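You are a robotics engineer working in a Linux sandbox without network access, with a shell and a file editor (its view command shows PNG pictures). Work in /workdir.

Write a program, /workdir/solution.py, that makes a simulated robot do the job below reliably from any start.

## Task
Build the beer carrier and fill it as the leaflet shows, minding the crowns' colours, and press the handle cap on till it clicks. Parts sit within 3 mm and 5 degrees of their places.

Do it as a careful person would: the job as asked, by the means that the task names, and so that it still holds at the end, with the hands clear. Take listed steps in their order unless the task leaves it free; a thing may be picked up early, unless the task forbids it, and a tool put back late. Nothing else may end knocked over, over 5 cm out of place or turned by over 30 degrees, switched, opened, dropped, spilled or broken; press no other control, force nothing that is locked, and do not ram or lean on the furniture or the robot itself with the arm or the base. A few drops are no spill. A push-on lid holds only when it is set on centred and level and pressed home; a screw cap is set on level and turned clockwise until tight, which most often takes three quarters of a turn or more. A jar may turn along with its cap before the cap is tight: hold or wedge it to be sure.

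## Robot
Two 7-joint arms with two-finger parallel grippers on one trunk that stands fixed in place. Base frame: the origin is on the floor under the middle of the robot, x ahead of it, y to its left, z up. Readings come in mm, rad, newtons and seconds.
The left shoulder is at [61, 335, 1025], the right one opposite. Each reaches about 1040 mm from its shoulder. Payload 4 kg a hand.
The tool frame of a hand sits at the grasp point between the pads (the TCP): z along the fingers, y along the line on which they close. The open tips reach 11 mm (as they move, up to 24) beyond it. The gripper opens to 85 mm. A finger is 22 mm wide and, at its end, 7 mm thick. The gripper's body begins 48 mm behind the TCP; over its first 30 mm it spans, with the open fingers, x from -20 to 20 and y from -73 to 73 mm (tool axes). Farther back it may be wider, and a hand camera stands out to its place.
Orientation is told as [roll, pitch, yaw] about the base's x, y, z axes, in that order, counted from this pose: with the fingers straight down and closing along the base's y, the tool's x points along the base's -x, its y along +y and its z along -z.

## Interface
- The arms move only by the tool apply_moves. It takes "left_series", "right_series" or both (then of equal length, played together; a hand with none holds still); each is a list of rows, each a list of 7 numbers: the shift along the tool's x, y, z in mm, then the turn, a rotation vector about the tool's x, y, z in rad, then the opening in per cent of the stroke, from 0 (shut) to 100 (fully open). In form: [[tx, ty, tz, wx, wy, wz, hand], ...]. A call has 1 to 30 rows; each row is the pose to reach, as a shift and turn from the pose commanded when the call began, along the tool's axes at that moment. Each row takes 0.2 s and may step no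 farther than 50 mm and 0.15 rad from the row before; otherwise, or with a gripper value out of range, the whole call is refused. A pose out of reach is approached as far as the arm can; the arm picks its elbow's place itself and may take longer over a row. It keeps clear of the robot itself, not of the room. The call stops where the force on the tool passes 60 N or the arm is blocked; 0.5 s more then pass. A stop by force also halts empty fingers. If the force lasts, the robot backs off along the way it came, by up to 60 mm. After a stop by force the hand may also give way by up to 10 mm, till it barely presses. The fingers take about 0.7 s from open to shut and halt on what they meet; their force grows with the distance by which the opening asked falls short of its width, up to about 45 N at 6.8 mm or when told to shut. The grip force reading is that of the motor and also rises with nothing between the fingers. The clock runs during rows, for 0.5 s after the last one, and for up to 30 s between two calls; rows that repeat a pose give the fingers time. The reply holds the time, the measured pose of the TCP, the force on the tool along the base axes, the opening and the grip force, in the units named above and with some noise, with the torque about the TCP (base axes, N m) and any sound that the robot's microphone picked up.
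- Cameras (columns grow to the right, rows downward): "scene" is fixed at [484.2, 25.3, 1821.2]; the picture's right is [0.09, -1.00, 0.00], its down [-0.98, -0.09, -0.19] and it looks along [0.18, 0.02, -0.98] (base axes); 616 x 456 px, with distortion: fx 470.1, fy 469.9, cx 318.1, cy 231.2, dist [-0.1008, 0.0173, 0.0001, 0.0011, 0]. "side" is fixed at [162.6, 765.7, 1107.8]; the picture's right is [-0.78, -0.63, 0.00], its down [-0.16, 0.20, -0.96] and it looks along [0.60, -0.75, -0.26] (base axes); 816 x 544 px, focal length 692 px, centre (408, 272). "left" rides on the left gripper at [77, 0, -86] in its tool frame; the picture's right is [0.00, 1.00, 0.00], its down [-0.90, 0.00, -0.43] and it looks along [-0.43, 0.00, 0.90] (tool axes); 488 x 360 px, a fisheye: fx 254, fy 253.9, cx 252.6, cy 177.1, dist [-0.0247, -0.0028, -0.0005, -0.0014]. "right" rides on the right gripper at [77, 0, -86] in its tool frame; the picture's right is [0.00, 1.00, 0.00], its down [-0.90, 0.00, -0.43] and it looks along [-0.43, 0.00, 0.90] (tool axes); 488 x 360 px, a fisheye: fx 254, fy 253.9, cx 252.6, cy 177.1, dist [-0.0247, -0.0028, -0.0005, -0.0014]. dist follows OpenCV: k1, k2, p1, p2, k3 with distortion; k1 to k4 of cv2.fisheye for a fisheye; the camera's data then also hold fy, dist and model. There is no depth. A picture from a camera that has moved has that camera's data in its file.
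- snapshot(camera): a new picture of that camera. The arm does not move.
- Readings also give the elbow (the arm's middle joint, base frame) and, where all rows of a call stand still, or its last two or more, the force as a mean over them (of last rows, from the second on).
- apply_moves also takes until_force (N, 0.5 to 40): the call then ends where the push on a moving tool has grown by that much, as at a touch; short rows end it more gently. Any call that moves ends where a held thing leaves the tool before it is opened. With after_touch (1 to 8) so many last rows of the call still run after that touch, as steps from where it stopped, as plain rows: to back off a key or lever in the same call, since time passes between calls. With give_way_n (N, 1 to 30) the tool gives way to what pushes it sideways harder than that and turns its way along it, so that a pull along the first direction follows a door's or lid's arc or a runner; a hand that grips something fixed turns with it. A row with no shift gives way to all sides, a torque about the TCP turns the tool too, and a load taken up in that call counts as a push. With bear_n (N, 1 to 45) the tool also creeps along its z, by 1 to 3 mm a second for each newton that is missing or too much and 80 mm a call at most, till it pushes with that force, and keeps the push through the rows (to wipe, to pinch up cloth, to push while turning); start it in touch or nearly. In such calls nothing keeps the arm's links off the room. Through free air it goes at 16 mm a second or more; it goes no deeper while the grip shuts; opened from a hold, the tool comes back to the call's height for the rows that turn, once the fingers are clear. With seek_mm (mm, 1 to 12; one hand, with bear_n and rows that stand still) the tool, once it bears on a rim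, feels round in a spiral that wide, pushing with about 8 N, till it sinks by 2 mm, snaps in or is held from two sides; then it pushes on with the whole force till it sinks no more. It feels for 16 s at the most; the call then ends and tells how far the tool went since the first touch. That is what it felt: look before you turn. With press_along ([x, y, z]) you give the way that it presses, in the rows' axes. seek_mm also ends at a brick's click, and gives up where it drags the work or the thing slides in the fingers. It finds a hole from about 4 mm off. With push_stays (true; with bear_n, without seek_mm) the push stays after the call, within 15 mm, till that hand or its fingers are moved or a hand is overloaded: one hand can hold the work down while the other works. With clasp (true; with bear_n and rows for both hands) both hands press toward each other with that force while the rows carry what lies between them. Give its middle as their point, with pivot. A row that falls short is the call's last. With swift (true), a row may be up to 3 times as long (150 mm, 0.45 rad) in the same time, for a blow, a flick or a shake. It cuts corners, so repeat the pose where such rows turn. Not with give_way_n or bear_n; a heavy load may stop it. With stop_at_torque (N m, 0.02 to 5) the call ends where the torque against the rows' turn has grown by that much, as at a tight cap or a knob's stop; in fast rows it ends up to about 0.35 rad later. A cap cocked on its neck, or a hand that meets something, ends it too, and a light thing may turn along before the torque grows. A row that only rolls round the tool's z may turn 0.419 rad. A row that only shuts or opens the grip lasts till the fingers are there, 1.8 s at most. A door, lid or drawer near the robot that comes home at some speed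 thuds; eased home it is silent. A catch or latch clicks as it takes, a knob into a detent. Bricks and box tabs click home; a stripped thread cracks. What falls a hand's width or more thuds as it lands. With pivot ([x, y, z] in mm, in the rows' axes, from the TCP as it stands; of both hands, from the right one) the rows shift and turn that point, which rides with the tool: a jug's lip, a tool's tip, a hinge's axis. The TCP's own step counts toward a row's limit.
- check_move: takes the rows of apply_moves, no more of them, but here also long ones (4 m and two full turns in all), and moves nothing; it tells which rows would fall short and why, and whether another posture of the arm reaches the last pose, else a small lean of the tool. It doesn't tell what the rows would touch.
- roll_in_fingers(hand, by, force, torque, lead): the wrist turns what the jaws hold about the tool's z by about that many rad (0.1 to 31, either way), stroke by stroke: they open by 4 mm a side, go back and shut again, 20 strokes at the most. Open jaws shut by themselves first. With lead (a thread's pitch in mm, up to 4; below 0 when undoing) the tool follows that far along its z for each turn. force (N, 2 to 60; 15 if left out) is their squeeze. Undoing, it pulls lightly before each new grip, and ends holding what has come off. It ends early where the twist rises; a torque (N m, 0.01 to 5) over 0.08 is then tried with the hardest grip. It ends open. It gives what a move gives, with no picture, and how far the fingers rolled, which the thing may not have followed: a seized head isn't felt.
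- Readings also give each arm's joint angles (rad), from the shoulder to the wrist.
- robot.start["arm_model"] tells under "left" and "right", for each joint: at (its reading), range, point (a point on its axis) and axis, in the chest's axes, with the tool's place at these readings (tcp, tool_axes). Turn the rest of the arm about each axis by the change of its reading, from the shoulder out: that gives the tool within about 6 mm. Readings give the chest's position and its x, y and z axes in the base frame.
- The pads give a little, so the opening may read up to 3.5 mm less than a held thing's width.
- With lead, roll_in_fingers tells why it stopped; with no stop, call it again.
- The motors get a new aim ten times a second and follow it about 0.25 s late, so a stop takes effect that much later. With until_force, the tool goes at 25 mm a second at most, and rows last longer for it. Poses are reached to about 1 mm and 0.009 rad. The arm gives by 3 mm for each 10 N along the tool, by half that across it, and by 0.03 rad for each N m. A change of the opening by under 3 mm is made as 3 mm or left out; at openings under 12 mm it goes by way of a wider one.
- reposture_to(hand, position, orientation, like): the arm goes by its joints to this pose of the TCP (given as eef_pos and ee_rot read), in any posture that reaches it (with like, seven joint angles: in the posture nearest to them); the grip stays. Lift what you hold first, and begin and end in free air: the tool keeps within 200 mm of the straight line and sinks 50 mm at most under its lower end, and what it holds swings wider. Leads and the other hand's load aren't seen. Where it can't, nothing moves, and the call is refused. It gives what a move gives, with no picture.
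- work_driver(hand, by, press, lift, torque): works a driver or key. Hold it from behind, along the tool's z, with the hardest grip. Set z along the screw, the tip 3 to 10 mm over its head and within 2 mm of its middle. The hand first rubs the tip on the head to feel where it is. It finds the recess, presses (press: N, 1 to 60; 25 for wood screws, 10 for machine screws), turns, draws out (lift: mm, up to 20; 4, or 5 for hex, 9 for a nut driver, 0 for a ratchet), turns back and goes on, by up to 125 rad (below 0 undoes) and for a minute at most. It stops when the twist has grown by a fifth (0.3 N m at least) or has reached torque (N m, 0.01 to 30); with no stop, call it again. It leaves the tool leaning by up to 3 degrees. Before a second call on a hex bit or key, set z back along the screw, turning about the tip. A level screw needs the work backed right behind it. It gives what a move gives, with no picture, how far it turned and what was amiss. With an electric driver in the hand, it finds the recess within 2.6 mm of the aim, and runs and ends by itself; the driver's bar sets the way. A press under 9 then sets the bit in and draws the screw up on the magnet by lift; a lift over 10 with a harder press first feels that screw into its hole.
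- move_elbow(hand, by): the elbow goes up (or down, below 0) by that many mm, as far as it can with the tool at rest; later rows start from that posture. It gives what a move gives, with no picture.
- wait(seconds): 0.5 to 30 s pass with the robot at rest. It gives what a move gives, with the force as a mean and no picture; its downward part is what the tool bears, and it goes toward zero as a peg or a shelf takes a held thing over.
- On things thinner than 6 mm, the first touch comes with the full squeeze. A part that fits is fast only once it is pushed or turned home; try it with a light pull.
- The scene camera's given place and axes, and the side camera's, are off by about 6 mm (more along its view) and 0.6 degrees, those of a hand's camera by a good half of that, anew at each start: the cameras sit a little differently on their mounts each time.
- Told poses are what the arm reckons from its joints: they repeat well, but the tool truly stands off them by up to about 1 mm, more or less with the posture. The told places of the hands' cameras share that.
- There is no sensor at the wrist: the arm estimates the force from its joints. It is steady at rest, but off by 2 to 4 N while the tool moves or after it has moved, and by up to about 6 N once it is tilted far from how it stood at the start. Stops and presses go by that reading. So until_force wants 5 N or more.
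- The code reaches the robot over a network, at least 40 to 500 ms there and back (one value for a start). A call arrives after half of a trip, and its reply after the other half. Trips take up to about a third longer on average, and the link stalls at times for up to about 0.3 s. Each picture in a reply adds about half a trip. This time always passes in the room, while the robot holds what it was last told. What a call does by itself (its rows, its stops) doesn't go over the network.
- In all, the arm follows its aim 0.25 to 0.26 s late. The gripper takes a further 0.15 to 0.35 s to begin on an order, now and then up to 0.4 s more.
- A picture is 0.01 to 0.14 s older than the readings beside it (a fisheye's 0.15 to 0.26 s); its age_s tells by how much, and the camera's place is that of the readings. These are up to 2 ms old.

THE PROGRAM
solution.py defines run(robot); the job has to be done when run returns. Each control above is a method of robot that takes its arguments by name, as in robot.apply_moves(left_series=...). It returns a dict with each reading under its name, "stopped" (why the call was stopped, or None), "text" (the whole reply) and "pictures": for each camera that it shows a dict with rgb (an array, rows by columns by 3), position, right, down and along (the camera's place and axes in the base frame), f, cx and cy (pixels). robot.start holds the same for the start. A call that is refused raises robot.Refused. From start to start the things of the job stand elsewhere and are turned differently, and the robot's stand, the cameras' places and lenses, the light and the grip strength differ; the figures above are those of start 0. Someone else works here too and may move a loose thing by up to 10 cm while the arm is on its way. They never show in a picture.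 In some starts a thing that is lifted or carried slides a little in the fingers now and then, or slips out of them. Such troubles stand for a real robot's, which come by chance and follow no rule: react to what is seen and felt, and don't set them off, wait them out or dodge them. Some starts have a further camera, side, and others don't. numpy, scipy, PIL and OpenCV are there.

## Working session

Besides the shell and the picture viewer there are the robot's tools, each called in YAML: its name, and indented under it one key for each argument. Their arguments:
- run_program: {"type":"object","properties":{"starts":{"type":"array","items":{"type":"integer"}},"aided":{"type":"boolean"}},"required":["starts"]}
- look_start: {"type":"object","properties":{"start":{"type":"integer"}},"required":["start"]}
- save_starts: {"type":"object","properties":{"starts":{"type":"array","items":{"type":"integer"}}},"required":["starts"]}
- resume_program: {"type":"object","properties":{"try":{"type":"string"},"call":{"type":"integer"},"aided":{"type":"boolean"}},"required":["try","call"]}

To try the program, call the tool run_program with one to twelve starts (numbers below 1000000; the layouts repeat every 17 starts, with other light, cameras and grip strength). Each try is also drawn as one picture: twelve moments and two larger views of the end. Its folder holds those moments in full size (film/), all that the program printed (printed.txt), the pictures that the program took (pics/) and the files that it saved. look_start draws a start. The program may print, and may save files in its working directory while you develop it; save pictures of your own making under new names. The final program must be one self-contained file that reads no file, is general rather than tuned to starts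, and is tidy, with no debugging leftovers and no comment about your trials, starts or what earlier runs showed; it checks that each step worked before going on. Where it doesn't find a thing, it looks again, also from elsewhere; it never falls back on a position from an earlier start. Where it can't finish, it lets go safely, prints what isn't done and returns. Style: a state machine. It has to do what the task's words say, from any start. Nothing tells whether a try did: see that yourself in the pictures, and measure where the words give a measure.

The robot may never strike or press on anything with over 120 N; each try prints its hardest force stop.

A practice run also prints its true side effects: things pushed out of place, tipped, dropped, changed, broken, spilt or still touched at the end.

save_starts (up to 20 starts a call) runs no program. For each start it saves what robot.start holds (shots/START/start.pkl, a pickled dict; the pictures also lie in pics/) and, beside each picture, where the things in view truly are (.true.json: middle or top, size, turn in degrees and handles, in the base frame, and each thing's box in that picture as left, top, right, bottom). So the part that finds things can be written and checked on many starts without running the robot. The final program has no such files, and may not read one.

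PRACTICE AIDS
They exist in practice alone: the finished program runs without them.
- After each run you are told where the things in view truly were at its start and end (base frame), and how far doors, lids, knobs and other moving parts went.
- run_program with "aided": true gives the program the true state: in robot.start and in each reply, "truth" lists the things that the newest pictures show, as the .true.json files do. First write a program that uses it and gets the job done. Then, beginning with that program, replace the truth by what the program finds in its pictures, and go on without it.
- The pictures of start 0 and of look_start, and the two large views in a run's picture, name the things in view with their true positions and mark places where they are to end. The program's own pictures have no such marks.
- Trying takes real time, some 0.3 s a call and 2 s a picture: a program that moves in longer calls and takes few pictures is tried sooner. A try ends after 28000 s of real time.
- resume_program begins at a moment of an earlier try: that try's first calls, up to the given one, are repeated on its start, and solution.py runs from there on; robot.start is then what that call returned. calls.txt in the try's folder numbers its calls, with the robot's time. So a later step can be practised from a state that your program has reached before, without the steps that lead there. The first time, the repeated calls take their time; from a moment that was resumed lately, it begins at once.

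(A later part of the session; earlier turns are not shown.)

```bash
cd /workdir/dev; cat p3_models.py p4_fitting.py
```

```text
# ----------------------------------------------------------------------------
# The kit's parts and the gripper
# ----------------------------------------------------------------------------

TABLE_Z, TABLE_FRONT = 740.0, 505.0
PANEL_Y, RAIL_X, CROSS_Y, BOARD_Z, HANDLE_Z = 101.2, 67.1, 33.1, 40.0, 222.0
TENON_X, PEG_Y, FLOOR_TOP = 36.0, 112.5, 24.0
TRAY_TOP = 8.7
LOOSE = (20, 20, 0.7, 0.001, 0.001, 0.2)
RACK_ROWS = (119.4, 77.3, 35.3, -3.7, -42.8, -81.8, -120.7)
PEG_ROWS, PEG_COLUMN = (105.3, 53.0, 0.8, -51.5), -68.3


def floor_solid():
    """The floor in the carrier's frame: x away from the robot, y to its left."""
    quarter = [(63, 96.5), (51, 96.5), (51, 128), (49, 132), (23, 132), (21, 128), (21, 96.5)]
    half = [(x, -y) for x, y in reversed(quarter)] + quarter
    holes = [rectangle(x - 6.6, x + 6.6, y - 6.5, y + 6.5) for x in (TENON_X, -TENON_X) for y in (PEG_Y, -PEG_Y)]
    return Solid([Prism(mirrored(half), 15, FLOOR_TOP, holes=holes), block(-50, 50, -85, 85, 0, 15)],
                 crisp=lambda x, y, z: (np.abs(y) < 128) & (z > 14.5))


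def panel_solid():
    crown = [(25 * math.cos(a), HANDLE_Z + 25 * math.sin(a)) for a in np.radians(np.linspace(12.5, 90, 8))[:-1]]
    slot = [(RAIL_X + 3.5, 100), (RAIL_X + 3.5, 70), (RAIL_X - 3.5, 70), (RAIL_X - 3.5, 100)]
    half = [(85, 0), (85, 100)] + slot + [(52, 100)] + crown + [(0, HANDLE_Z + 25)]
    holes = [rectangle(x - 15.5, x + 15.5, 14.5, 24.5) for x in (TENON_X, -TENON_X)]
    return Solid([Prism(mirrored(half), -4.5, 4.5, ALONG_Y, holes + [circle(9.5, 0, HANDLE_Z)])])


def board_solid(length, from_below, from_above, gap_below=7.2):
    border = [(-length / 2, 0)]
    for x in from_below:
        border += [(x - gap_below / 2, 0), (x - gap_below / 2, 30), (x + gap_below / 2, 30), (x + gap_below / 2, 0)]
    border += [(length / 2, 0), (length / 2, 60)]
    for x in reversed(from_above):
        border += [(x + 4.1, 60), (x + 3.6, 30), (x - 3.6, 30), (x - 4.1, 60)]
    return Solid([Prism(border + [(-length / 2, 60)], -3, 3, ALONG_Y)])


def tray_solid(length, holders):
    """A base with pairs of holder strips, each given by middle, length, half gap and height."""
    strips = [block(x - long / 2, x + long / 2, y + side * gap, y + side * (gap + 5.5), 8, 8 + height)
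              for x, y, long, gap, height in holders for side in (1, -1)]
    return Solid([block(-length / 2, length / 2, -135, 135, 0, 8)] + strips, 6.0, crisp=lambda x, y, z: (z > 7) & (z < 9) & (
        np.maximum(np.abs(x) / length * 2, np.abs(y) / 135) > 0.99))


def linkage(gap):
    """How far the fingertips have come forward at an opening, and where the outer knuckle is (y, z)."""
    across = 37 - (85.4 - gap) / 2
    ahead = math.sqrt(57.5 ** 2 - across ** 2) - 44
    swing = math.atan2(44 + ahead, across) - math.atan2(44, 37) - 0.117
    return ahead, np.array([30.6 + 31.7 * math.cos(swing), -83.5 + 31.7 * math.sin(swing)])


@functools.lru_cache(maxsize=None)
def gripper_solid(gap, pad=2.5):
    """What the hand hides from a camera, in tool axes, at an opening and grown by pad."""
    (z, knuckle), y = linkage(gap), gap / 2
    tip = rectangle(y - pad, y + 7.5 + pad, z - 27, z + 11 + pad)
    link = [(y - pad, z - 26 + pad), (y + 14 + pad, z - 23 + pad), (y + 31 + pad, z - 36 + pad),
            (knuckle[0] + 8 + pad, knuckle[1]), (knuckle[0], -92), (4, -92), (6 - pad, -72), (y - pad, z - 37)]
    prisms = [block(-20 - pad, 20 + pad, -38, 38, -100, -63 + pad), block(-60, -30, -25, 25, -128, -78),
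              Prism(circle(40, corners=12), -150, -98), Prism(circle(48, corners=12), -350, -150)]
    for side in (1, -1):
        prisms.append(Prism([(side * u, v) for u, v in tip], -11 - pad, 11 + pad, ALONG_X))
        prisms.append(Prism([(side * u, v) for u, v in link], -19.5 - pad, 19.5 + pad, ALONG_X))
    return Solid(prisms)


@functools.lru_cache(maxsize=None)
def gripper_balls(gap):
    """Balls (centre and radius, tool axes) that cover the hand and the wrist at an opening."""
    (z, knuckle), y = linkage(gap), gap / 2
    finger = [(x, y + 3.7, z + 7.3 - 7.5 * i, 3.9) for x in (-7.5, 0, 7.5) for i in range(5)]
    finger += [(x, y + u, z - v, 6) for x in (-8, 0, 8) for u, v in ((7, 31), (16, 35), (25, 40))]
    for share in (0.25, 0.5, 0.75, 1.0):
        u, v = np.array([y + 25, z - 40]) * (1 - share) + knuckle * share
        finger += [(x, u, v, 7.5) for x in (-12, 0, 12)]
    finger += [(x, y + 7 + (6 - y) * share, z - 33 - (44 + z) * share, 7) for x in (-13, 13) for share in (0.15, 0.4, 0.65)]
    half = finger + [(0, 22, -83, 21), (0, 42, -85, 16), (-46, 11, -92, 16), (-46, 11, -114, 16),
                     (64, 26, -154, 25)]
    middle = [(0, 0, -82, 21), (0, 0, -130, 42), (80, 0, -99, 22), (52, 0, -116, 12), (60, 0, -154, 26)]
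    middle += [(0, 0, -165 - 30 * i, 48) for i in range(5)]
    return np.array(half + [(x, -u, v, r) for x, u, v, r in half] + middle, float)


FINGER_HULL = np.array([(0, y, z, 26) for y in (-48, -16, 16, 48) for z in (-50, -25, 0)], float)
FLOOR = floor_solid()
PANEL = panel_solid()
RAIL = board_solid(244, (-PANEL_Y, PANEL_Y), (-CROSS_Y, CROSS_Y), 10.2)
CROSS_DIVIDER = board_solid(164, (-RAIL_X, RAIL_X), (0,))
LONG_DIVIDER = board_solid(191, (-CROSS_Y, CROSS_Y), ())
PEG = Solid([Prism(mirrored([(6, 0), (6, 19), (11, 19), (11, 47)]), -6, 6, ALONG_Y)], crisp=lambda x, y, z: z > 2)
BOTTLE = Solid([Turned([(0, 0), (27.4, 0), (27.4, 104), (20.3, 122), (12.7, 141), (12.7, 162), (14.5, 162),
                        (14.1, 170), (0, 170)])], 8.0)
HANDLE = Solid([Turned([(0, -22), (11, -22), (15, -18), (15, 0), (9, 0), (9, 227.5), (6.5, 231), (0, 231)], ALONG_X)])
CAP = Solid([Turned([(0, 18), (9.5, 18), (10.2, 0), (15, 0), (15, 18.7), (11.4, 22.3), (0, 22.3)])])
RACK = tray_solid(300, [(0, y, long, gap, 14) for y, long, gap in
                        zip(RACK_ROWS, (126, 126, 135, 135, 115, 100, 100), (4.8, 4.8, 3.3, 3.3, 3.3, 3.3, 3.3))])
MAT = tray_solid(310, [(PEG_COLUMN, y, 26, 6.9, 16) for y in PEG_ROWS])
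TABLE = Solid([block(330, 1280, -590, 660, 690, TABLE_Z), block(-200, 1000, -1200, -590, 0, 930)])
LEAFLET = Solid([Prism([(0, 0), (180, 0), (135, 275)], -260, 260, ALONG_Y)])
# ----------------------------------------------------------------------------
# Fitting solids to the edges in pictures
# ----------------------------------------------------------------------------

PROFILE_STEP = 0.5
MOUNT_PLAY = (3.0, 3.0, 6.0, 0.006, 0.006, 0.006)
ARM_PLAY = (1.0, 1.0, 1.0, 0.0015, 0.0015, 0.0015)
LEAD_PLAY = (0.4, 0.4, 0.4, 0.0015, 0.0015, 0.0015)
SECOND_PLAY = (2.0, 2.0, 2.0, 0.003, 0.003, 0.003)
FINE, COARSE = (2.0, 1.2, 0.8), (3.0, 2.0, 1.2, 0.8)


def visible_edges(view, thing, scenery):
    """The thing's edge samples that the view shows, and which of them are on its outline."""
    rows, eye = thing.solid.edges, view.pose[:3, 3]
    sight = unit(apply(inverse(thing.pose), eye) - rows[:, :3])
    faces = np.c_[(sight * rows[:, 6:9]).sum(1), (sight * rows[:, 9:12]).sum(1)] > 0
    outline = faces[:, 0] != faces[:, 1]
    seen = outline | (faces[:, 0] & (rows[:, 12] > 0))
    rows, outline, sight = rows[seen], outline[seen], sight[seen]
    seen = view.shows(view.project(apply(thing.pose, rows[:, :3])))
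    lifted = apply(thing.pose, rows[:, :3] + 0.15 * (rows[:, 6:9] + rows[:, 9:12]) + 0.3 * sight)
    for other in [thing] + [t for t in scenery if t is not thing]:
        if seen.any():
            seen[seen] = ~other.blocks(lifted[seen], eye)
    return rows[seen], outline[seen]


class EdgeMatch:
    """The visible edge samples of one thing in one view, with the picture's contrast across them."""

    def __init__(self, view, thing, scenery):
        self.view, self.thing = view, thing
        rows, outline = visible_edges(view, thing, view.hands + scenery)
        pixels = view.project(apply(thing.pose, rows[:, :3]))
        along = view.project(apply(thing.pose, rows[:, :3] + 0.5 * rows[:, 3:6])) - pixels
        keep = np.linalg.norm(along, axis=1) > 0.06
        along = unit(along)
        normal = np.c_[-along[:, 1], along[:, 0]]
        keep &= ~self.crowded(pixels, along, normal, outline)
        self.local, self.pixels, self.along, self.normal = rows[keep, :3], pixels[keep], along[keep], normal[keep]
        self.outline, self.count = outline[keep], int(keep.sum())

    @staticmethod
    def crowded(pixels, along, normal, outline):
        """Samples so close beside a parallel edge that the two blur into one."""
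        across = np.abs(normal @ pixels.T - (normal * pixels).sum(1)[:, None])
        beside = (np.abs(along @ pixels.T - (along * pixels).sum(1)[:, None]) < 4) & (np.abs(along @ along.T) > 0.95)
        differs = outline[None] != outline[:, None]
        return (beside & (across < 2.5) & (across > 0.6) & (differs | (across > 1.2))).any(1)

    def read_profiles(self, reach):
        """Edges are placed in linear light, where blur does not shift them, and rated as they look."""
        self.steps = np.arange(-reach, reach + 0.01, PROFILE_STEP)
        wide = np.arange(-reach - 1, reach + 1.01, PROFILE_STEP)
        line = self.pixels[:, None] + wide[:, None] * self.normal[:, None]
        light = np.maximum(sum(self.view.light(line + s * self.along[:, None]) for s in (-1.2, 0, 1.2)) / 3, 0)
        colour = 255 * light ** (1 / GAMMA)
        size, look = (np.linalg.norm(c[:, 4:] - c[:, :-4] + c[:, 3:-1] - c[:, 1:-3], axis=-1) / 3
                      for c in (light, colour))
        look = look * np.sqrt(130 / (colour[:, 2:-2].mean(-1) + 30))
        nearby = cv2.dilate(look.astype(np.float32), np.ones((1, 11), np.uint8))[:, 1:-1]
        before, here, after, look = size[:, :-2], size[:, 1:-1], size[:, 2:], look[:, 1:-1]
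        peak = (here >= before) & (here > after) & (look > 3.0) & (look > 0.4 * nearby)
        bend = np.minimum(before - 2 * here + after, -1e-9)
        self.places = self.steps[1:-1] + PROFILE_STEP * np.clip((before - after) / (2 * bend), -0.5, 0.5)
        self.strength = peak * look ** 2 / (look ** 2 + 9.0 ** 2)
        return self

    def slopes(self):
        """Normal offsets at the present poses, and their change with the thing's and the camera's pose."""
        to_camera = inverse(self.view.pose) @ self.thing.pose
        local = apply(to_camera, self.local)
        pixels = self.view.pixels(local)
        moved = self.view.pixels(local[:, None] + 0.05 * np.eye(3))
        by_camera = ((moved - pixels[:, None]) * self.normal[:, None]).sum(-1) / 0.05
        by_thing = by_camera @ to_camera[:3, :3]
        return (((pixels - self.pixels) * self.normal).sum(1),
                np.c_[by_thing, np.cross(self.local, by_thing)],
                -np.c_[by_camera, np.cross(local, by_camera)])

    def nearest(self, offsets, width):
        """For each sample the miss to the likeliest edge near the offset, and that edge's weight."""
        miss = self.places - offsets[:, None]
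        weight = self.strength * np.exp(-0.5 * (miss / width) ** 2)
        best = weight.argmax(1)[:, None]
        return np.take_along_axis(miss, best, 1)[:, 0], np.take_along_axis(weight, best, 1)[:, 0]

    def evidence(self, width):
        """How much each place on the profiles looks like an edge, above that profile's average."""
        span = int(3 * width / PROFILE_STEP)
        padded = np.pad(self.strength, ((0, 0), (span + 1, span + 1))).astype(np.float32)
        spread = np.max([math.exp(-0.5 * ((i - span) * PROFILE_STEP / width) ** 2) * padded[:, i:i + len(self.steps)]
                         for i in range(2 * span + 1)], 0)
        return spread - spread.mean(1, keepdims=True)


def matches_of(views, things, scenery):
    found = [EdgeMatch(view, thing, scenery) for view in views for thing in things]
    return [match for match in found if match.count >= 4]


def search(views, thing, scenery, spans, keep, width=1.3):
    """The likeliest poses of the thing with its riders on a grid; spans are half ranges at its pivot."""
    spans, frame = np.asarray(spans, float), thing.pose @ thing.pivot
    matches = matches_of(views, thing.family, scenery)
    if not matches:
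        return []
    speeds = [m.slopes()[1] @ carried_over(inverse(frame) @ m.thing.pose) * spans for m in matches]
    sizes = np.abs(np.vstack(speeds))
    reach = float(np.clip(np.ceil(np.percentile(sizes.sum(1), 90)) + 3, 5, 60))
    counts = np.ceil(np.percentile(sizes, 90, axis=0) / (1.2 * width))
    while np.prod(2 * counts + 1) > 12000:
        counts, width = np.ceil(counts * 0.8 - 0.2), width / 0.8
    axes = [np.linspace(-1, 1, 2 * int(n) + 1) if n else np.zeros(1) for n in counts]
    grid = np.stack(np.meshgrid(*axes, indexing="ij"), -1).reshape(-1, 6).astype(np.float32)
    score, stride = np.zeros(len(grid), np.float32), math.ceil(len(sizes) / 900)
    for match, speed in zip(matches, speeds):
        table = np.pad(match.read_profiles(reach).evidence(width)[::stride], ((0, 0), (1, 1)))
        index = grid @ (speed[::stride].T / PROFILE_STEP).astype(np.float32) + (reach / PROFILE_STEP + 1.5)
        score += table[np.arange(len(table)), np.clip(index.astype(np.int32), 0, table.shape[1] - 1)].sum(1)
    score -= 0.03 * score.max() * (grid ** 2).sum(1)
    peaks = []
    while len(peaks) < keep and np.isfinite(score).any():
        peaks.append(grid[score.argmax()] * spans)
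        score[(np.abs(grid * spans - peaks[-1]) < np.repeat((2.0, 0.025), 3)).all(1)] = -np.inf
    return [frame @ nudge(peak) @ inverse(thing.pivot) for peak in peaks]


def sweep(views, thing, stances, corners, step=6.0, keep=5):
    """The likeliest poses of a thing and its riders: each stance is tried all over a level rectangle."""
    before, peaks = thing.pose, []
    low, high = np.array(corners, float)
    tiles = np.maximum(np.round((high - low) / 130), 1)
    size = (high - low) / tiles
    shifts = np.stack(np.meshgrid(*[np.arange(-s / 2, s / 2, step) for s in size], [0.0]), -1).reshape(-1, 3)
    for tile in itertools.product(*[range(int(n)) for n in tiles]):
        middle = shift(*(low + (np.array(tile) + 0.5) * size))
        for stance in stances:
            thing.move_to(middle @ stance)
            score = sum(outline_scores(view, thing.family, shifts) for view in views)
            for _ in range(2):
                best = score.argmax()
                peaks.append((score[best], shift(*shifts[best]) @ thing.pose))
                score[np.linalg.norm(shifts - shifts[best], axis=1) < 15] = -np.inf
    thing.move_to(before)
    chosen = []
    for _, place in sorted(peaks, key=lambda peak: -peak[0]):
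        gaps = [offset(place, other) for other in chosen]
        if len(chosen) < keep and all(np.linalg.norm(g[:3]) > 12 or np.linalg.norm(g[3:]) > 0.2 for g in gaps):
            chosen.append(place)
    return chosen


def outline_scores(view, things, shifts):
    """How well the things' outlines lie on edges of the view, for each shift."""
    points, ahead = [np.zeros((0, 3))], [np.zeros((0, 3))]
    for thing in things:
        rows, outline = visible_edges(view, thing, things)
        points.append(apply(thing.pose, rows[outline, :3]))
        ahead.append(apply(thing.pose, rows[outline, :3] + rows[outline, 3:6]))
    points, ahead = np.vstack(points), np.vstack(ahead)
    stride = max(1, math.ceil(len(points) / 130))
    points, ahead = points[::stride], ahead[::stride]
    along = view.project(ahead) - view.project(points)
    bins = np.round(np.arctan2(along[:, 1], along[:, 0]) * 8 / np.pi).astype(int) % 8
    pixels = view.project(points + shifts[:, None])
    inside = view.shows(pixels)
    columns, rows = np.moveaxis(np.round(pixels).astype(int) * inside[..., None], -1, 0)
    return stride * (view.ridges[bins, rows, columns] * inside).sum(1)


class Mount:
    """How a camera sits on its hand, as a change to its told pose."""

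    def __init__(self, view, tool):
        self.roots = {side: inverse(view.told) @ tool @ shift(11.0, 47.0 * side, -26.9) for side in (1, -1)}
        self.sightings = {side: [] for side in self.roots}
        self.read_fingers(view)

    def read_fingers(self, view):
        """Start afresh from the light strips on the open fingers, which give linear equations for the change."""
        slopes, misses = [np.diag(1 / np.array(MOUNT_PLAY))], [np.zeros(6)]
        for side, root in self.roots.items():
            self.sightings[side].append(self.strip_root(view, root, side))
            sight = unit(np.median(self.sightings[side], 0))
            across = (np.eye(3) - np.outer(sight, sight)) / 0.1
            slopes.append(across @ np.c_[np.eye(3), np.cross(np.eye(3), root[:3, 3]).T])
            misses.append(across @ root[:3, 3])
        self.slopes, self.misses = np.vstack(slopes), np.hstack(misses)
        self.pose = nudge(np.linalg.lstsq(self.slopes, self.misses, rcond=None)[0])

    @staticmethod
    def strip_root(view, frame, side):
        """Where a strip seems to begin, in the camera's axes; it should do so at the frame and run along its z."""
        y, z = np.meshgrid(np.arange(-210, 210) / 10, np.arange(-260, 420) / 10)
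        points = apply(frame, np.stack([0 * y, side * y, z], -1))
        light = np.maximum(view.light(view.pixels(points)).mean(-1), 0) + 0.002

        def patch(width, length, aside, ahead):
            return np.roll(cv2.blur(light, (width, length)), (-ahead, -aside), (0, 1))

        def rise(profile):
            return np.gradient(cv2.GaussianBlur(profile[None], (0, 0), 3)[0])

        borders = np.maximum(patch(8, 150, 34, 90), patch(8, 150, -34, 90))
        contrast = np.minimum(patch(30, 150, 0, 90) / borders, patch(14, 20, 10, 20) / patch(14, 20, 10, -20))
        row, column = np.unravel_index((contrast * (np.abs(y) < 17) * (np.abs(z) < 22)).argmax(), y.shape)
        across = rise(light[row + 20:row + 170].mean(0))
        column += (across[column - 36:column].argmax() + across[column:column + 36].argmin() - 36) // 2
        along = rise(light[:, column + 4:column + 18].mean(1))
        return points[row - 25 + along[row - 25:row + 25].argmax(), column]


def refine(views, things, scenery, plays, widths, mounts=()):
    """Least-squares fit to the edges, sought within ever smaller widths (pixels).

    Fitted are the things, each within its play, the views that have a play, and the given mounts."""
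    slots = {key: 6 * i + np.arange(6) for i, key in enumerate([*things, *plays, *mounts])}
    slack = {view: offset(view.mounted, view.pose) for view in plays}

    def observe(slopes, miss, weight):
        slopes = {key: slope for key, slope in slopes.items() if key in slots}
        index = np.concatenate([slots[key] for key in slopes])
        matrix = np.hstack(list(slopes.values()))
        normal[np.ix_(index, index)] += (matrix.T * weight) @ matrix
        right[index] += (matrix.T * weight) @ miss

    for width in widths:
        matches = [match.read_profiles(math.ceil(2 * width + 2)) for match in matches_of(views, things, scenery)]
        for _ in range(3):
            normal, right = np.zeros((6 * len(slots),) * 2), np.zeros(6 * len(slots))
            for thing in things:
                observe({thing: carried_over(thing.pivot), thing.anchor: -carried_over(thing.seat @ thing.pivot)},
                        offset(thing.pose @ thing.pivot, thing.expected @ thing.pivot), 1 / np.maximum(thing.play, 1e-4) ** 2)
            for view, play in plays.items():
                observe({view: np.eye(6)}, -slack[view], 1 / np.square(play))
            for mount in mounts:
                observe({mount: mount.slopes}, mount.misses - mount.slopes @ offset(np.eye(4), mount.pose), 1.0)
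            for match in matches:
                offsets, by_thing, by_camera = match.slopes()
                observe({match.thing: by_thing, match.view: by_camera, match.view.mount: by_camera}, *match.nearest(offsets, width))
            step = np.linalg.solve(normal, right)
            for thing in things:
                thing.pose = thing.pose @ nudge(step[slots[thing]])
            for mount in mounts:
                mount.pose = mount.pose @ nudge(step[slots[mount]])
            for view in plays:
                slack[view] += step[slots[view]]
                view.pose = view.mounted @ nudge(slack[view])


def agreement(views, things, scenery):
    """The share of the things' visible outline that lies on edges in the pictures, and its length."""
    weights = [m.read_profiles(4).nearest(np.zeros(m.count), 0.9)[1][m.outline] for m in matches_of(views, things, scenery)]
    weights = np.concatenate(weights + [np.zeros(0)])
    return (float(np.mean(weights > 0.25)) if len(weights) else 0.0), len(weights)


def support(views, things, scenery):
    """How many of the things' edge samples lie on edges in the pictures, less a share of those that don't."""
    return sum(m.read_profiles(4).nearest(np.zeros(m.count), 0.7)[1].sum() - 0.4 * m.count
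               for m in matches_of(views, things, scenery))
```

```bash
cd /workdir/dev; cat harness.py; cat ../solution.py; cat lib.py; cat ed.py; cat lg.sh; ls; ls ../runs | tail -30
```

```text
"""Development wrapper: log to a file, checkpoints, overlays."""
import lib,time,io,traceback,sys,os
from lib import *
LOG=None
def log(*a): print(*a,file=LOG,flush=True)
class Spy:
    def __init__(s,robot,n=0): s.r=robot; s.start=robot.start; s.Refused=robot.Refused; s.n=n; s.last=robot.start; s.truth=None
    job=None
    def compare(s,bases):
        j=s.job; out=[]; own=[]
        for t in s.truths:
            kind=next((k for k in ('floor','end panel','side rail','cross divider','long divider','peg','bottle','cap','handle') if k in t['name']),None)
            mine=[p for p in j.scene.things if p.name==kind]
            if not mine or 'centre' not in t: continue
            miss,p=min(((np.array(t['centre'])-apply(p.pose,p.solid.box.mean(0)),p) for p in mine),key=lambda e:np.linalg.norm(e[0]))
            if np.linalg.norm(miss)>(3.5 if j.scene.calibrated else 12): out.append(f"{t['name']} at {t['centre']} off {np.round(miss)} yaw {t.get('yaw')} tilt {t.get('tilt')}")
            if p in bases: own.append(f'{kind} {np.round(miss,1)}')
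        out=sorted(set(out))
        if own: log('  err',' ; '.join(sorted(set(own))))
        if out and out!=s.told: log(f'  TRUTH #{s.n}',' ; '.join(out)[:400])
        s.told=out
    truths=[]
    told=None
    def __getattr__(s,name):
        def f(**k):
            s.n+=1
            try: r=getattr(s.r,name)(**k)
            except s.Refused as e: log(f'  #{s.n} {name} REFUSED {e}'); raise
            if name=='snapshot':
                t=r.get('truth') or []; s.truths=s.truths+list(t['things'] if isinstance(t,dict) else t); return r
            s.truths=[]
            s.last=r
            for h in [k['hand']] if 'hand' in k else [h for h in('left','right') if h+'_series' in k]:
                ex=f"rows {len(k[h+'_series'])} {np.round(k[h+'_series'][-1][:3],1)}" if name=='apply_moves' else ''
                log(f"  #{s.n} {name[:5]} {h[0]} t{r['time_s']:.0f}",np.round(r[h+'_eef_pos'],1),'F',r[h+'_wrist_force'],'M',r[h+'_moment'],'gap',round(r[h+'_finger_gap'],1),ex,{a:b for a,b in k.items() if np.isscalar(b) and a!='hand'} or '','STOP '+r['stopped'][:90] if r['stopped'] else '')
            for l in r['text'].split('\n'):
                if l.strip() and not l.startswith(('left_','right_','time_s','chest','stopped in row')) and 'allow a turn' not in l: log('     |',l[:200])
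            return r
        return f
def table():
    t={k:v for k,v in vars(lib).items() if isinstance(v,(Solid,Kind))}
    return t
class P(pickle.Pickler):
    def persistent_id(s,o):
        if isinstance(o,Spy): return 'robot'
        if isinstance(o,(Solid,Kind)):
            for k,v in s.t.items():
                if v is o: return k
def dump(o,path):
    with open(path,'wb') as f: p=P(f); p.t=table(); p.dump(o)
def load(path,robot=None):
    class U(pickle.Unpickler):
        def persistent_load(s,k): return robot if k=='robot' else getattr(lib,k)
    with open(path,'rb') as f: return U(f).load()
def slim(views):
    for v in views: v.__dict__.pop('ridges',None)
View.__getstate__=lambda s:{k:(v.astype(np.uint8) if k=='image' else v) for k,v in s.__dict__.items() if k not in('linear','ridges')}
def _set(s,d): s.__dict__.update(d); s.image=s.image.astype(np.float32); s.linear=(s.image/255)**GAMMA
View.__setstate__=_set
Solid.__getstate__=lambda s:{k:v for k,v in s.__dict__.items() if k not in('edges','skin')}
def strip(job):
    job.rig.reading={k:v for k,v in job.rig.reading.items() if k not in('pictures',)}
def fmt(six): return f'[{six[0]:.1f} {six[1]:.1f} {six[2]:.1f} | '+' '.join(f'{np.degrees(a):.1f}' for a in six[3:])+']'
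def go(robot,resume=None,until=None):
    global LOG
    LOG=open('log.txt','w'); os.makedirs('ck',exist_ok=True); os.makedirs('fit',exist_ok=True)
    spy=Spy(robot)
    if resume:
        job=load(f'/workdir/runs/{resume[0]}/ck/{resume[1]:04d}.pkl',spy); spy.n=resume[1]
        old=job.steps; job.steps=leaflet_steps()
        if job.plan: job.plan=job.plan._replace(grip=min(job.plan.part.kind.grips,key=lambda g:np.abs(g.tool-job.plan.grip.tool).sum()))
        for a,b in zip(old,job.steps): b.part=a.part
        if job.plan and job.plan.step in old: job.plan=job.plan._replace(step=job.steps[old.index(job.plan.step)])
        fresh=Job.__new__(Job)
        try:
            robot.start.setdefault('arm_model',pickle.load(open('/workdir/shots/0/start.pkl','rb'))['arm_model'])
            Job.__init__(fresh,spy)
            for o,n in((job,fresh),(job.scene,fresh.scene),(job.rig,fresh.rig),(job.rig.left,fresh.rig.left),(job.rig.right,fresh.rig.right)):
                for k,v in vars(n).items(): vars(o).setdefault(k,v)
        except Exception as e: log('no defaults',e)
    else: job=Job(spy)
    spy.job=job
    follow=Scene.follow; count=[0]
    def spy_follow(sc,views,*bases,**k):
        count[0]+=1; tag=f'{spy.n:04d}_{count[0]}'; strip(job); sc.truth=spy.truths; dump((sc,views,bases,k),f'fit/{tag}.pkl'); before=[b.pose for b in bases]; t=time.process_time()
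        try: return follow(sc,views,*bases,**k)
        finally:
            log(f'  FIT {tag}',' ; '.join(f'{b.name} moved {fmt(offset(p@b.pivot,b.pose@b.pivot))} '+' '.join('%.2f/%d'%agreement([v],b.family,sc.things) for v in views) for b,p in zip(bases,before)),f'cpu {time.process_time()-t:.1f}'); spy.compare(bases)
    Scene.follow=spy_follow
    short=Job.short_of_seat
    def spy_short(s): r=short(s); log('  short',r); return r
    Job.short_of_seat=spy_short
    lib.print=lambda *a:(log('PRINT',*a),print(*a))
    try:
        while job.state is not State.END:
            strip(job); dump(job,f'ck/{spy.n:04d}.pkl') if not os.path.exists(f'ck/{spy.n:04d}.pkl') else None
            if until and until(job): break
            st=job.state; log(f'== {st.value} @{spy.n} t{spy.last["time_s"]:.0f}',job.plan.step.name if job.plan and st is not State.CHOOSE else '')
            job.advance()
            if st is State.CHOOSE and job.state is State.FETCH and job.plan: log('  plan',job.step.name,job.arm.name,'part',job.scene.parts.index(job.part),'grip',[g is job.plan.grip for g in job.part.kind.grips].index(True),f'cost {job.plan.cost:.1f}')
            if st is State.CALIBRATE: log('  mounts',*[fmt(offset(np.eye(4),m)) for m in (a.mount.pose for a in job.rig.arms)],'floor',show(job.scene.floor.pose))
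            if st is State.INSPECT: log('  final',' '.join(f'{s.kind.name[:3]}{np.round((inverse(job.scene.floor.pose)@s.part.pose)[:3,3]-s.seat[:3,3],1)}' for s in job.steps if not s.aside))
            if st is State.CHECK: log('  placed',job.step.name,fmt(offset(job.scene.floor.pose@job.step.seat,job.part.pose)),'floor',show(job.scene.floor.pose))
    except Exception:
        log(traceback.format_exc()); print(traceback.format_exc()[-600:])
    print('done',sum(s.part is not None for s in job.steps),'of',len(job.steps))
    return job
import sys; sys.path.insert(0,'/workdir/dev')
import harness
def run(robot): harness.go(robot)
import glob,os
_d=os.path.dirname(os.path.abspath(__file__))
for _f in sorted(glob.glob(_d+'/p[0-9]_*.py')):
    exec(compile(open(_f).read(),_f,'exec'))
import pickle,json
np.set_printoptions(precision=2,suppress=True,linewidth=170)
def toolpose(st,n): return pose(st[n+'_eef_pos'],Rotation.from_euler('xyz',st[n+'_ee_rot']).as_matrix()@TOOL_AT_REST)
def logview(d,mounts=None):
    v=View(d['cam'],d,None if mounts is None else mounts.get(d['cam']))
    v.hands=[Thing(n,gripper_solid(round(d["state"][n+"_finger_gap"])),toolpose(d['state'],n)) for n in('left','right')]
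    return v
def pngview(path,mounts=None):
    d=json.load(open(path[:-4]+'.json')); d['rgb']=cv2.imread(path)[...,::-1].copy()
    n=path[:-4].split('_')[-1]; v=View(d,None if mounts is None else mounts.get(n)); v.name=n
    if n in('left','right'):
        M=pose([77,0,-86],Rotation.from_matrix(np.array([[0,1,0],[-.9023,0,-.431],[-.431,0,.9023]]).T).as_matrix())
        v.hands=[Thing(n,gripper_solid(85,2.5),v.told@inverse(M))]
    return v
def draw(view,things,scenery,scale=2,width=.9,label=''):
    im=cv2.resize(np.clip(view.image,0,255).astype(np.uint8)[...,::-1],None,fx=scale,fy=scale,interpolation=cv2.INTER_CUBIC)
    for m in matches_of([view],things,scenery):
        m.read_profiles(4)
        miss,w=m.nearest(np.zeros(m.count),width)
        for p,ww,o in zip(m.pixels,w,m.outline):
            c=tuple(int(round(x*8)) for x in (p+.5)*scale-.5)
            cv2.circle(im,c,8,((255,0,0) if o else (255,255,0)) if ww>.25 else ((0,0,255) if o else (255,0,255)),-1,cv2.LINE_AA,3)
    cv2.putText(im,label,(5,18),0,.6,(0,255,255),2)
    return im
def sheet(ims,out,cols):
    h=max(i.shape[0] for i in ims);w=max(i.shape[1] for i in ims)
    ims=[np.pad(i,((0,h-i.shape[0]),(0,w-i.shape[1]),(0,0))) for i in ims]
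    while len(ims)%cols: ims.append(np.zeros_like(ims[0]))
    cv2.imwrite(out,np.vstack([np.hstack(ims[i:i+cols]) for i in range(0,len(ims),cols)]))
def show(t): 
    return f"{t[:3,3]} rpy {Rotation.from_matrix(t[:3,:3]).as_euler('xyz',degrees=True)}"
def ortho(view,T,xr,yr,ppm=5,grid=10,plane='xz',at=0):
    xs=np.arange(xr[0],xr[1],1/ppm); ys=np.arange(yr[1],yr[0],-1/ppm)
    X,Y=np.meshgrid(xs,ys); Z=X*0+at
    P=np.stack({'xz':[X,Z,Y],'xy':[X,Y,Z],'yz':[Z,X,Y]}[plane],-1)
    im=np.ascontiguousarray(np.clip(view.colours(view.project(apply(T,P))),0,255).astype(np.uint8)[...,::-1])
    if grid:
        for x in np.arange(np.ceil(xr[0]/grid)*grid,xr[1],grid):
            for y in np.arange(np.ceil(yr[0]/grid)*grid,yr[1],grid):
                c=(int(round((x-xr[0])*ppm)),int(round((yr[1]-y)*ppm)))
                cv2.circle(im,c,1,(255,255,0) if x*y else (0,0,255),-1)
            cv2.putText(im,str(int(x)),(int((x-xr[0])*ppm)-10,12),0,.35,(0,255,255),1)
        for y in np.arange(np.ceil(yr[0]/grid)*grid,yr[1],grid): cv2.putText(im,str(int(y)),(0,int((yr[1]-y)*ppm)+4),0,.35,(0,255,255),1)
    return im
def why(arm,ways,gap=None,spare=(),margin=2.0,top=12):
    things=arm.obstacles(spare); hand=gripper_balls(round(arm.gap if gap is None else gap)); out=[]
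    for i,(c,poses) in enumerate(ways):
        if not all(arm.kinematics.spans(t) for t in poses): out.append(f'{i}:span'); continue
        path=np.array([poses[0]]+stations(poses,12.)); b=placed(hand,path)
        r,n=min((t.clearance(b),t.name) for t in things)
        if r<margin: out.append(f'{i}:hand-{n} {r:.1f}'); continue
        qs=arm.kinematics.postures(poses[0])[0]; best=None
        for q in qs:
            p=arm.follow(q,path)
            if p is None: continue
            b=arm.balls(p,gap,path); r2,n2=min([(t.clearance(b),t.name) for t in things]+[(arm.apart(b),'other')])
            if best is None or r2>best[0]: best=(r2,n2)
        out.append(f'{i}:ik({len(qs)})' if best is None else f'{i}:OK {best[0]:.0f} {best[1]}' if best[0]>=margin else f'{i}:arm-{best[1]} {best[0]:.0f}')
    if len(out)>top: out=[o for o in out if 'OK' in o][:top]+[o for o in out if 'OK' not in o and 'span' not in o][:top]
    return ' | '.join(out)
def sub(path,a,b,n=1):
    s=open(path).read(); assert s.count(a)>=1,(path,a); open(path,'w').write(s.replace(a,b,n))
def between(path,a,b,new):
    s=open(path).read(); i=s.index(a); j=s.index(b,i) if b else len(s); open(path,'w').write(s[:i]+new+s[j:])
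#!/bin/bash
# lg.sh run : troubles and last state of each start
for d in /workdir/runs/$1*; do echo "--- $(basename $d): $(grep -c '^  placed' $d/log.txt) placed; $(grep '^==' $d/log.txt | tail -1)"; grep -E "PRINT|TRUTH|Traceback|Error|REFUSED|^     \|" $d/log.txt | cut -c1-${2:-200} | awk '!s[$0]++' | head -${3:-14}; done
__pycache__
dry.py
ed.py
errs.py
ex.py
ex2.py
ex3.py
fake.py
fc.py
fn.py
fv.py
geo.py
harness.py
kin.py
layouts.pkl
lg.sh
lib.py
lm.py
log.pkl
m1.py
m2.py
m3.py
m4.py
m5.py
m6.py
m7.py
m8.py
mont.py
mounts0.pkl
mounts5.pkl
old
ortho.py
p0_head.py
p1_geometry.py
p2_solids.py
p3_models.py
p4_fitting.py
p5_arms.py
p6_kit.py
p7_scene.py
p8_job.py
pfit.py
slides.py
t1.py
t10.py
t11.py
t12.pkl
t12.py
t12b.py
t13.py
t14.py
t15.py
t16.py
t17.py
t18.py
t19.py
t2.py
t20.py
t20c.py
t21.py
t3.py
t4.py
t5.py
t6.py
t7.py
t8.py
t9.py
006_start5
006_start6
006_start7
006_start8
006_start9
007_start0
007_start2
007_start5
007_start9
008_start0
008_start2
008_start5
008_start9
009_start0
009_start18
009_start20
009_start21
009_start23
009_start24
009_start5
009_start9
010_start0
011_start21
011_start24
011_start26
011_start28
012_start21
012_start24
012_start26
012_start28
```

```bash
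cd /workdir/runs/012_start28; grep -n -A14 "^== fetch.*yellow bottle of the far" log.txt | cut -c1-190; grep -n -A12 "^== fetch.*right end panel" log.txt | cut -c1-190 | tail -6; grep -n -B3 -A3 "slipped" ../012_start24/log.txt | cut -c1-220 | head -20; grep -l slipped ../*/log.txt; cat /workdir/dev/dry.py; cat /workdir/dev/fake.py
```

```text
495:== fetch @393 t865 yellow bottle of the far row
496-  #394 apply r t869 [449.9  19.8 859.8] F [-1.9, -0.4, -2.0] M [-0.06, -0.4, -0.07] gap 50.0 rows 2 [0. 0. 0.]  
497-  #395 repos r t872 [ 453.1  -54.1 1004.9] F [-1.0, 0.4, -1.3] M [-0.13, -0.1, -0.19] gap 50.0   
498-  #396 repos r t876 [ 516.  -127.7 1030.9] F [-1.2, 0.4, -0.9] M [-0.11, -0.19, -0.29] gap 50.0   
499-  #397 repos r t880 [ 702.5 -274.4  962.8] F [-0.4, 0.1, -0.4] M [-0.13, -0.21, -0.04] gap 50.0   
500-  FIT 0399_54 mat moved [1.7 1.4 -0.8 | 0.0 0.0 0.0] 0.93/650 cpu 0.3
501-  #400 apply r t885 [ 721.5 -275.7  916.4] F [-1.7, 0.4, -1.0] M [-0.26, -0.34, -0.06] gap 50.0 rows 9 [-0.9  0.8 50.8] {'until_force': 12} 
502-  #401 apply r t886 [ 721.6 -275.3  916.6] F [-1.2, 0.8, -0.7] M [-0.24, -0.31, -0.07] gap 27.4 rows 2 [0. 0. 0.]  
503-  #402 apply r t888 [ 721.8 -275.1  951.3] F [-0.5, -0.8, -5.4] M [0.09, -0.27, 0.05] gap 27.4 rows 5 [ 14.3  -0.1 -31.9] {'until_force': 30} 
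504-== carry @402 t888 yellow bottle of the far row
505-  #403 repos l t891 [ 578.1   29.8 1040.6] F [0.5, 0.6, 0.2] M [0.12, 0.21, -0.1] gap 21.8   
506-  #404 repos l t894 [ 369.3  430.9 1099.7] F [-1.3, 1.0, 0.3] M [0.13, -0.19, -0.03] gap 21.8   
507-  #405 repos r t898 [ 512.7 -188.7 1171.5] F [0.4, -0.2, -4.9] M [-0.11, 0.07, -0.09] gap 27.4   
508-  #406 repos r t901 [ 487.3   76.4 1030.5] F [-0.9, 0.5, -5.4] M [-0.16, -0.28, -0.07] gap 27.4   
509-== align @406 t901 yellow bottle of the far row
119-== carry @99 t250 right end panel
120-  #100 repos r t252 [707.1  23.1 889.8] F [-0.9, 0.9, -0.2] M [-0.19, -0.2, -0.06] gap 22.9   
121-  #101 repos r t256 [ 369.7 -430.4 1100.1] F [-0.8, 1.5, 1.1] M [-0.43, -0.16, -0.01] gap 22.9   
122-  #102 repos l t261 [ 574.7  445.2 1267.7] F [-0.9, -3.3, 1.0] M [0.54, -0.07, 0.02] gap 8.9   
123-  #103 repos l t264 [ 600.5  161.5 1141.5] F [0.6, 0.2, -0.7] M [0.04, 0.14, 0.15] gap 8.9   
124-  #104 repos l t266 [ 597.9 -121.3 1015.7] F [-0.8, -0.7, 0.9] M [0.17, -0.02, 0.07] gap 8.9   
373-  #288 repos r t568 [ 369.8 -429.9 1100.1] F [0.8, -1.5, -0.4] M [0.28, 0.04, 0.07] gap 85.2   
374-  #289 repos l t572 [713.4 327.5 954.3] F [-0.7, -0.7, 2.6] M [0.2, -0.21, -0.13] gap 0.0   STOP stopped (left hand): the held thing left the tool; the commanded pose is now the measured 
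375-     | stopped (left hand): the held thing left the tool; the commanded pose is now the measured one
376:PRINT carry: the side rail slipped out of the left hand
377-== give_up @289 t572 near side rail
378-  #290 repos l t575 [ 370.   429.8 1100.8] F [2.0, -1.5, 1.2] M [0.33, 0.14, 0.04] gap 0.0   
379-  #291 repos r t576 [ 370.  -429.6 1100. ] F [-0.1, -2.8, -0.2] M [0.42, -0.18, 0.04] gap 85.2   
../009_start9/log.txt
../011_start21/log.txt
../011_start24/log.txt
../012_start24/log.txt
"""Plans the whole job on the kinematic stand-in, with perfect vision."""
import lib,sys,time
from lib import *
from fake import Fake
LAY=pickle.load(open('/workdir/dev/layouts.pkl','rb'))
class F(Fake):
    t=0; verbose=False
    def put(s,h,q): r=Fake.put(s,h,q); r['stopped']=None; return r
    def reposture_to(s,hand,position,orientation,like):
        A=getattr(s.job.rig,hand)
        if A.held:
            P=(A.kinematics.forward(A.posture+np.linspace(0,1,20)[:,None]*(like-A.posture))[0]@A.held.seat@shift(*A.held.solid.box.mean(0)))[:,:3,3]; L=np.linalg.norm(np.diff(P,axis=0),axis=1)
            s.carry+=np.array([L.sum(),L[P[1:,0]<510].sum()]); s.top=max(s.top,P[:,2].max())
        d=np.abs(np.array(s.st[hand+'_joint angles'])-like).max(); s.t+=1+2.4*d; s.n+=1; s.far=max(s.far,d)
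        return Fake.reposture_to(s,hand,position,orientation,like)
    def apply_moves(s,**k):
        j=s.job
        if j.pressing and len(k.get(j.pressing.name+'_series',[]))==6: k={**k,j.pressing.name+'_series':k[j.pressing.name+'_series'][:3]}
        r=Fake.apply_moves(s,**k)
        for h in('left','right'):
            if h+'_series' in k:
                if k[h+'_series'][-1][6]==0:
                    A=getattr(j.rig,h); r[h+'_finger_gap']=A.width if A.held else 30 if j.state is State.SET_FLOOR else j.plan.grip.width if A is j.arm else 0
        r['text']='heard: snap'; return r
    def floor_touch(s): pass
_travel=Arm.travel
def travel(s,ways,gap=None,spare=(),margin=2.,thorough=True):
    try: return _travel(s,ways,gap,spare,margin,thorough)
    except NoWay:
        if thorough: print('   NOWAY',s.name,'now',round(s.clearance(s.posture[None]),1),why(s,ways,gap,spare,margin))
        raise
Arm.travel=travel
VERB=len(sys.argv)>1 and sys.argv[1]=='v'
def dry(n,verbose):
    f=F(n); f.n=0; f.far=0; j=f.job=Job(f); sc=j.scene
    poses=dict(zip((sc.floor,sc.rack,sc.mat),LAY[n]))
    def find(view,base,*a): base.rest_on(None,base.pose,LOOSE); base.put(poses[base]); return True
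    sc.find=find; sc.follow=lambda *a,**k:None; sc.match=lambda *a:1; sc.calibrate=sc.settle=sc.adopt=lambda *v:None
    bs=[p for p in sc.parts if p.kind is BOTTLES]; sc.crown_colour=lambda v,b:['black','yellow','red','yellow','red','black'][bs.index(b)]
    j.short_of_seat=lambda:np.zeros(3)
    f.pressed=lambda:None
    t0=time.time(); line=''; lib.agreement=lambda *a:(1,0)
    while j.state is not State.END:
        if os.environ.get('UPTO') and j.steps[int(os.environ['UPTO'])].part: break
        st=j.state; t=time.time(); ft=f.t; f.n=0; f.far=0; f.carry=np.zeros(2); f.top=0; j.advance()
        if st is State.CHOOSE and j.state is State.FETCH:
            if verbose: print(line)
            line=f'{j.step.name[:26]:26} {j.arm.name[0]} part{sc.parts.index(j.part)} grip{[g is j.plan.grip for g in j.part.kind.grips].index(True)} cost {j.plan.cost:.1f} |'
        if f.n or time.time()-t>1: line+=f' {st.value} {f.n}x {f.t-ft:.0f}s cpu{time.time()-t:.1f}'+(f' len {f.carry[0]:.0f} off {f.carry[1]:.0f} top {f.top:.0f}' if f.carry[0] else '')
    print(line); print('start',n,'done',sum(s.part is not None for s in j.steps),'of',len(j.steps),f'transit {f.t:.0f}s cpu {time.time()-t0:.0f}s calls {f.calls}')
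if __name__=='__main__':
    for n in sys.argv[2:]: dry(int(n),sys.argv[1]=='v')
"""Kinematic stand-in for the robot, to check plans without the simulator."""
from lib import *
class Fake:
    class Refused(Exception): pass
    def __init__(s,n):
        s.start=pickle.load(open(f'/workdir/shots/{n}/start.pkl','rb')); s.st=dict(s.start)
        s.start['truth']=json.load(open(f'/workdir/shots/{n}/pics/000_scene.true.json'))['things']
        s.K={h:Kinematics(s.start,h) for h in('left','right')}; s.calls=0
    def put(s,h,q):
        T=s.K[h].forward(q[None])[0][0]; s.st=dict(s.st); s.calls+=1
        s.st[h+'_joint angles']=q.tolist(); s.st[h+'_eef_pos']=T[:3,3].tolist()
        s.st[h+'_ee_rot']=Rotation.from_matrix(T[:3,:3]@TOOL_AT_REST).as_euler('xyz').tolist(); return s.st
    def reposture_to(s,hand,position,orientation,like):
        T=pose(position,Rotation.from_euler('xyz',orientation).as_matrix()@TOOL_AT_REST)
        return s.put(hand,s.K[hand].reach(np.array([like]),T)[0][0])
    def apply_moves(s,left_series=None,right_series=None,**k):
        for h,rows in(('left',left_series),('right',right_series)):
            if rows:
                T=toolpose(s.st,h); q=np.array([s.st[h+'_joint angles']])
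                for r in rows:
                    q,ok=s.K[h].reach(q,T@nudge(np.array(r[:6])),5)
                    if not ok[0]: print('FAKE: row not reached',h,q)
                s.put(h,q[0]); s.st[h+'_finger_gap']=max(rows[-1][6]*.85,6)
        return s.st
    def wait(s,seconds): return s.st
    def snapshot(s,camera):
        return {'pictures':{camera:s.start['pictures'][camera]},'truth':s.start['truth']}
```

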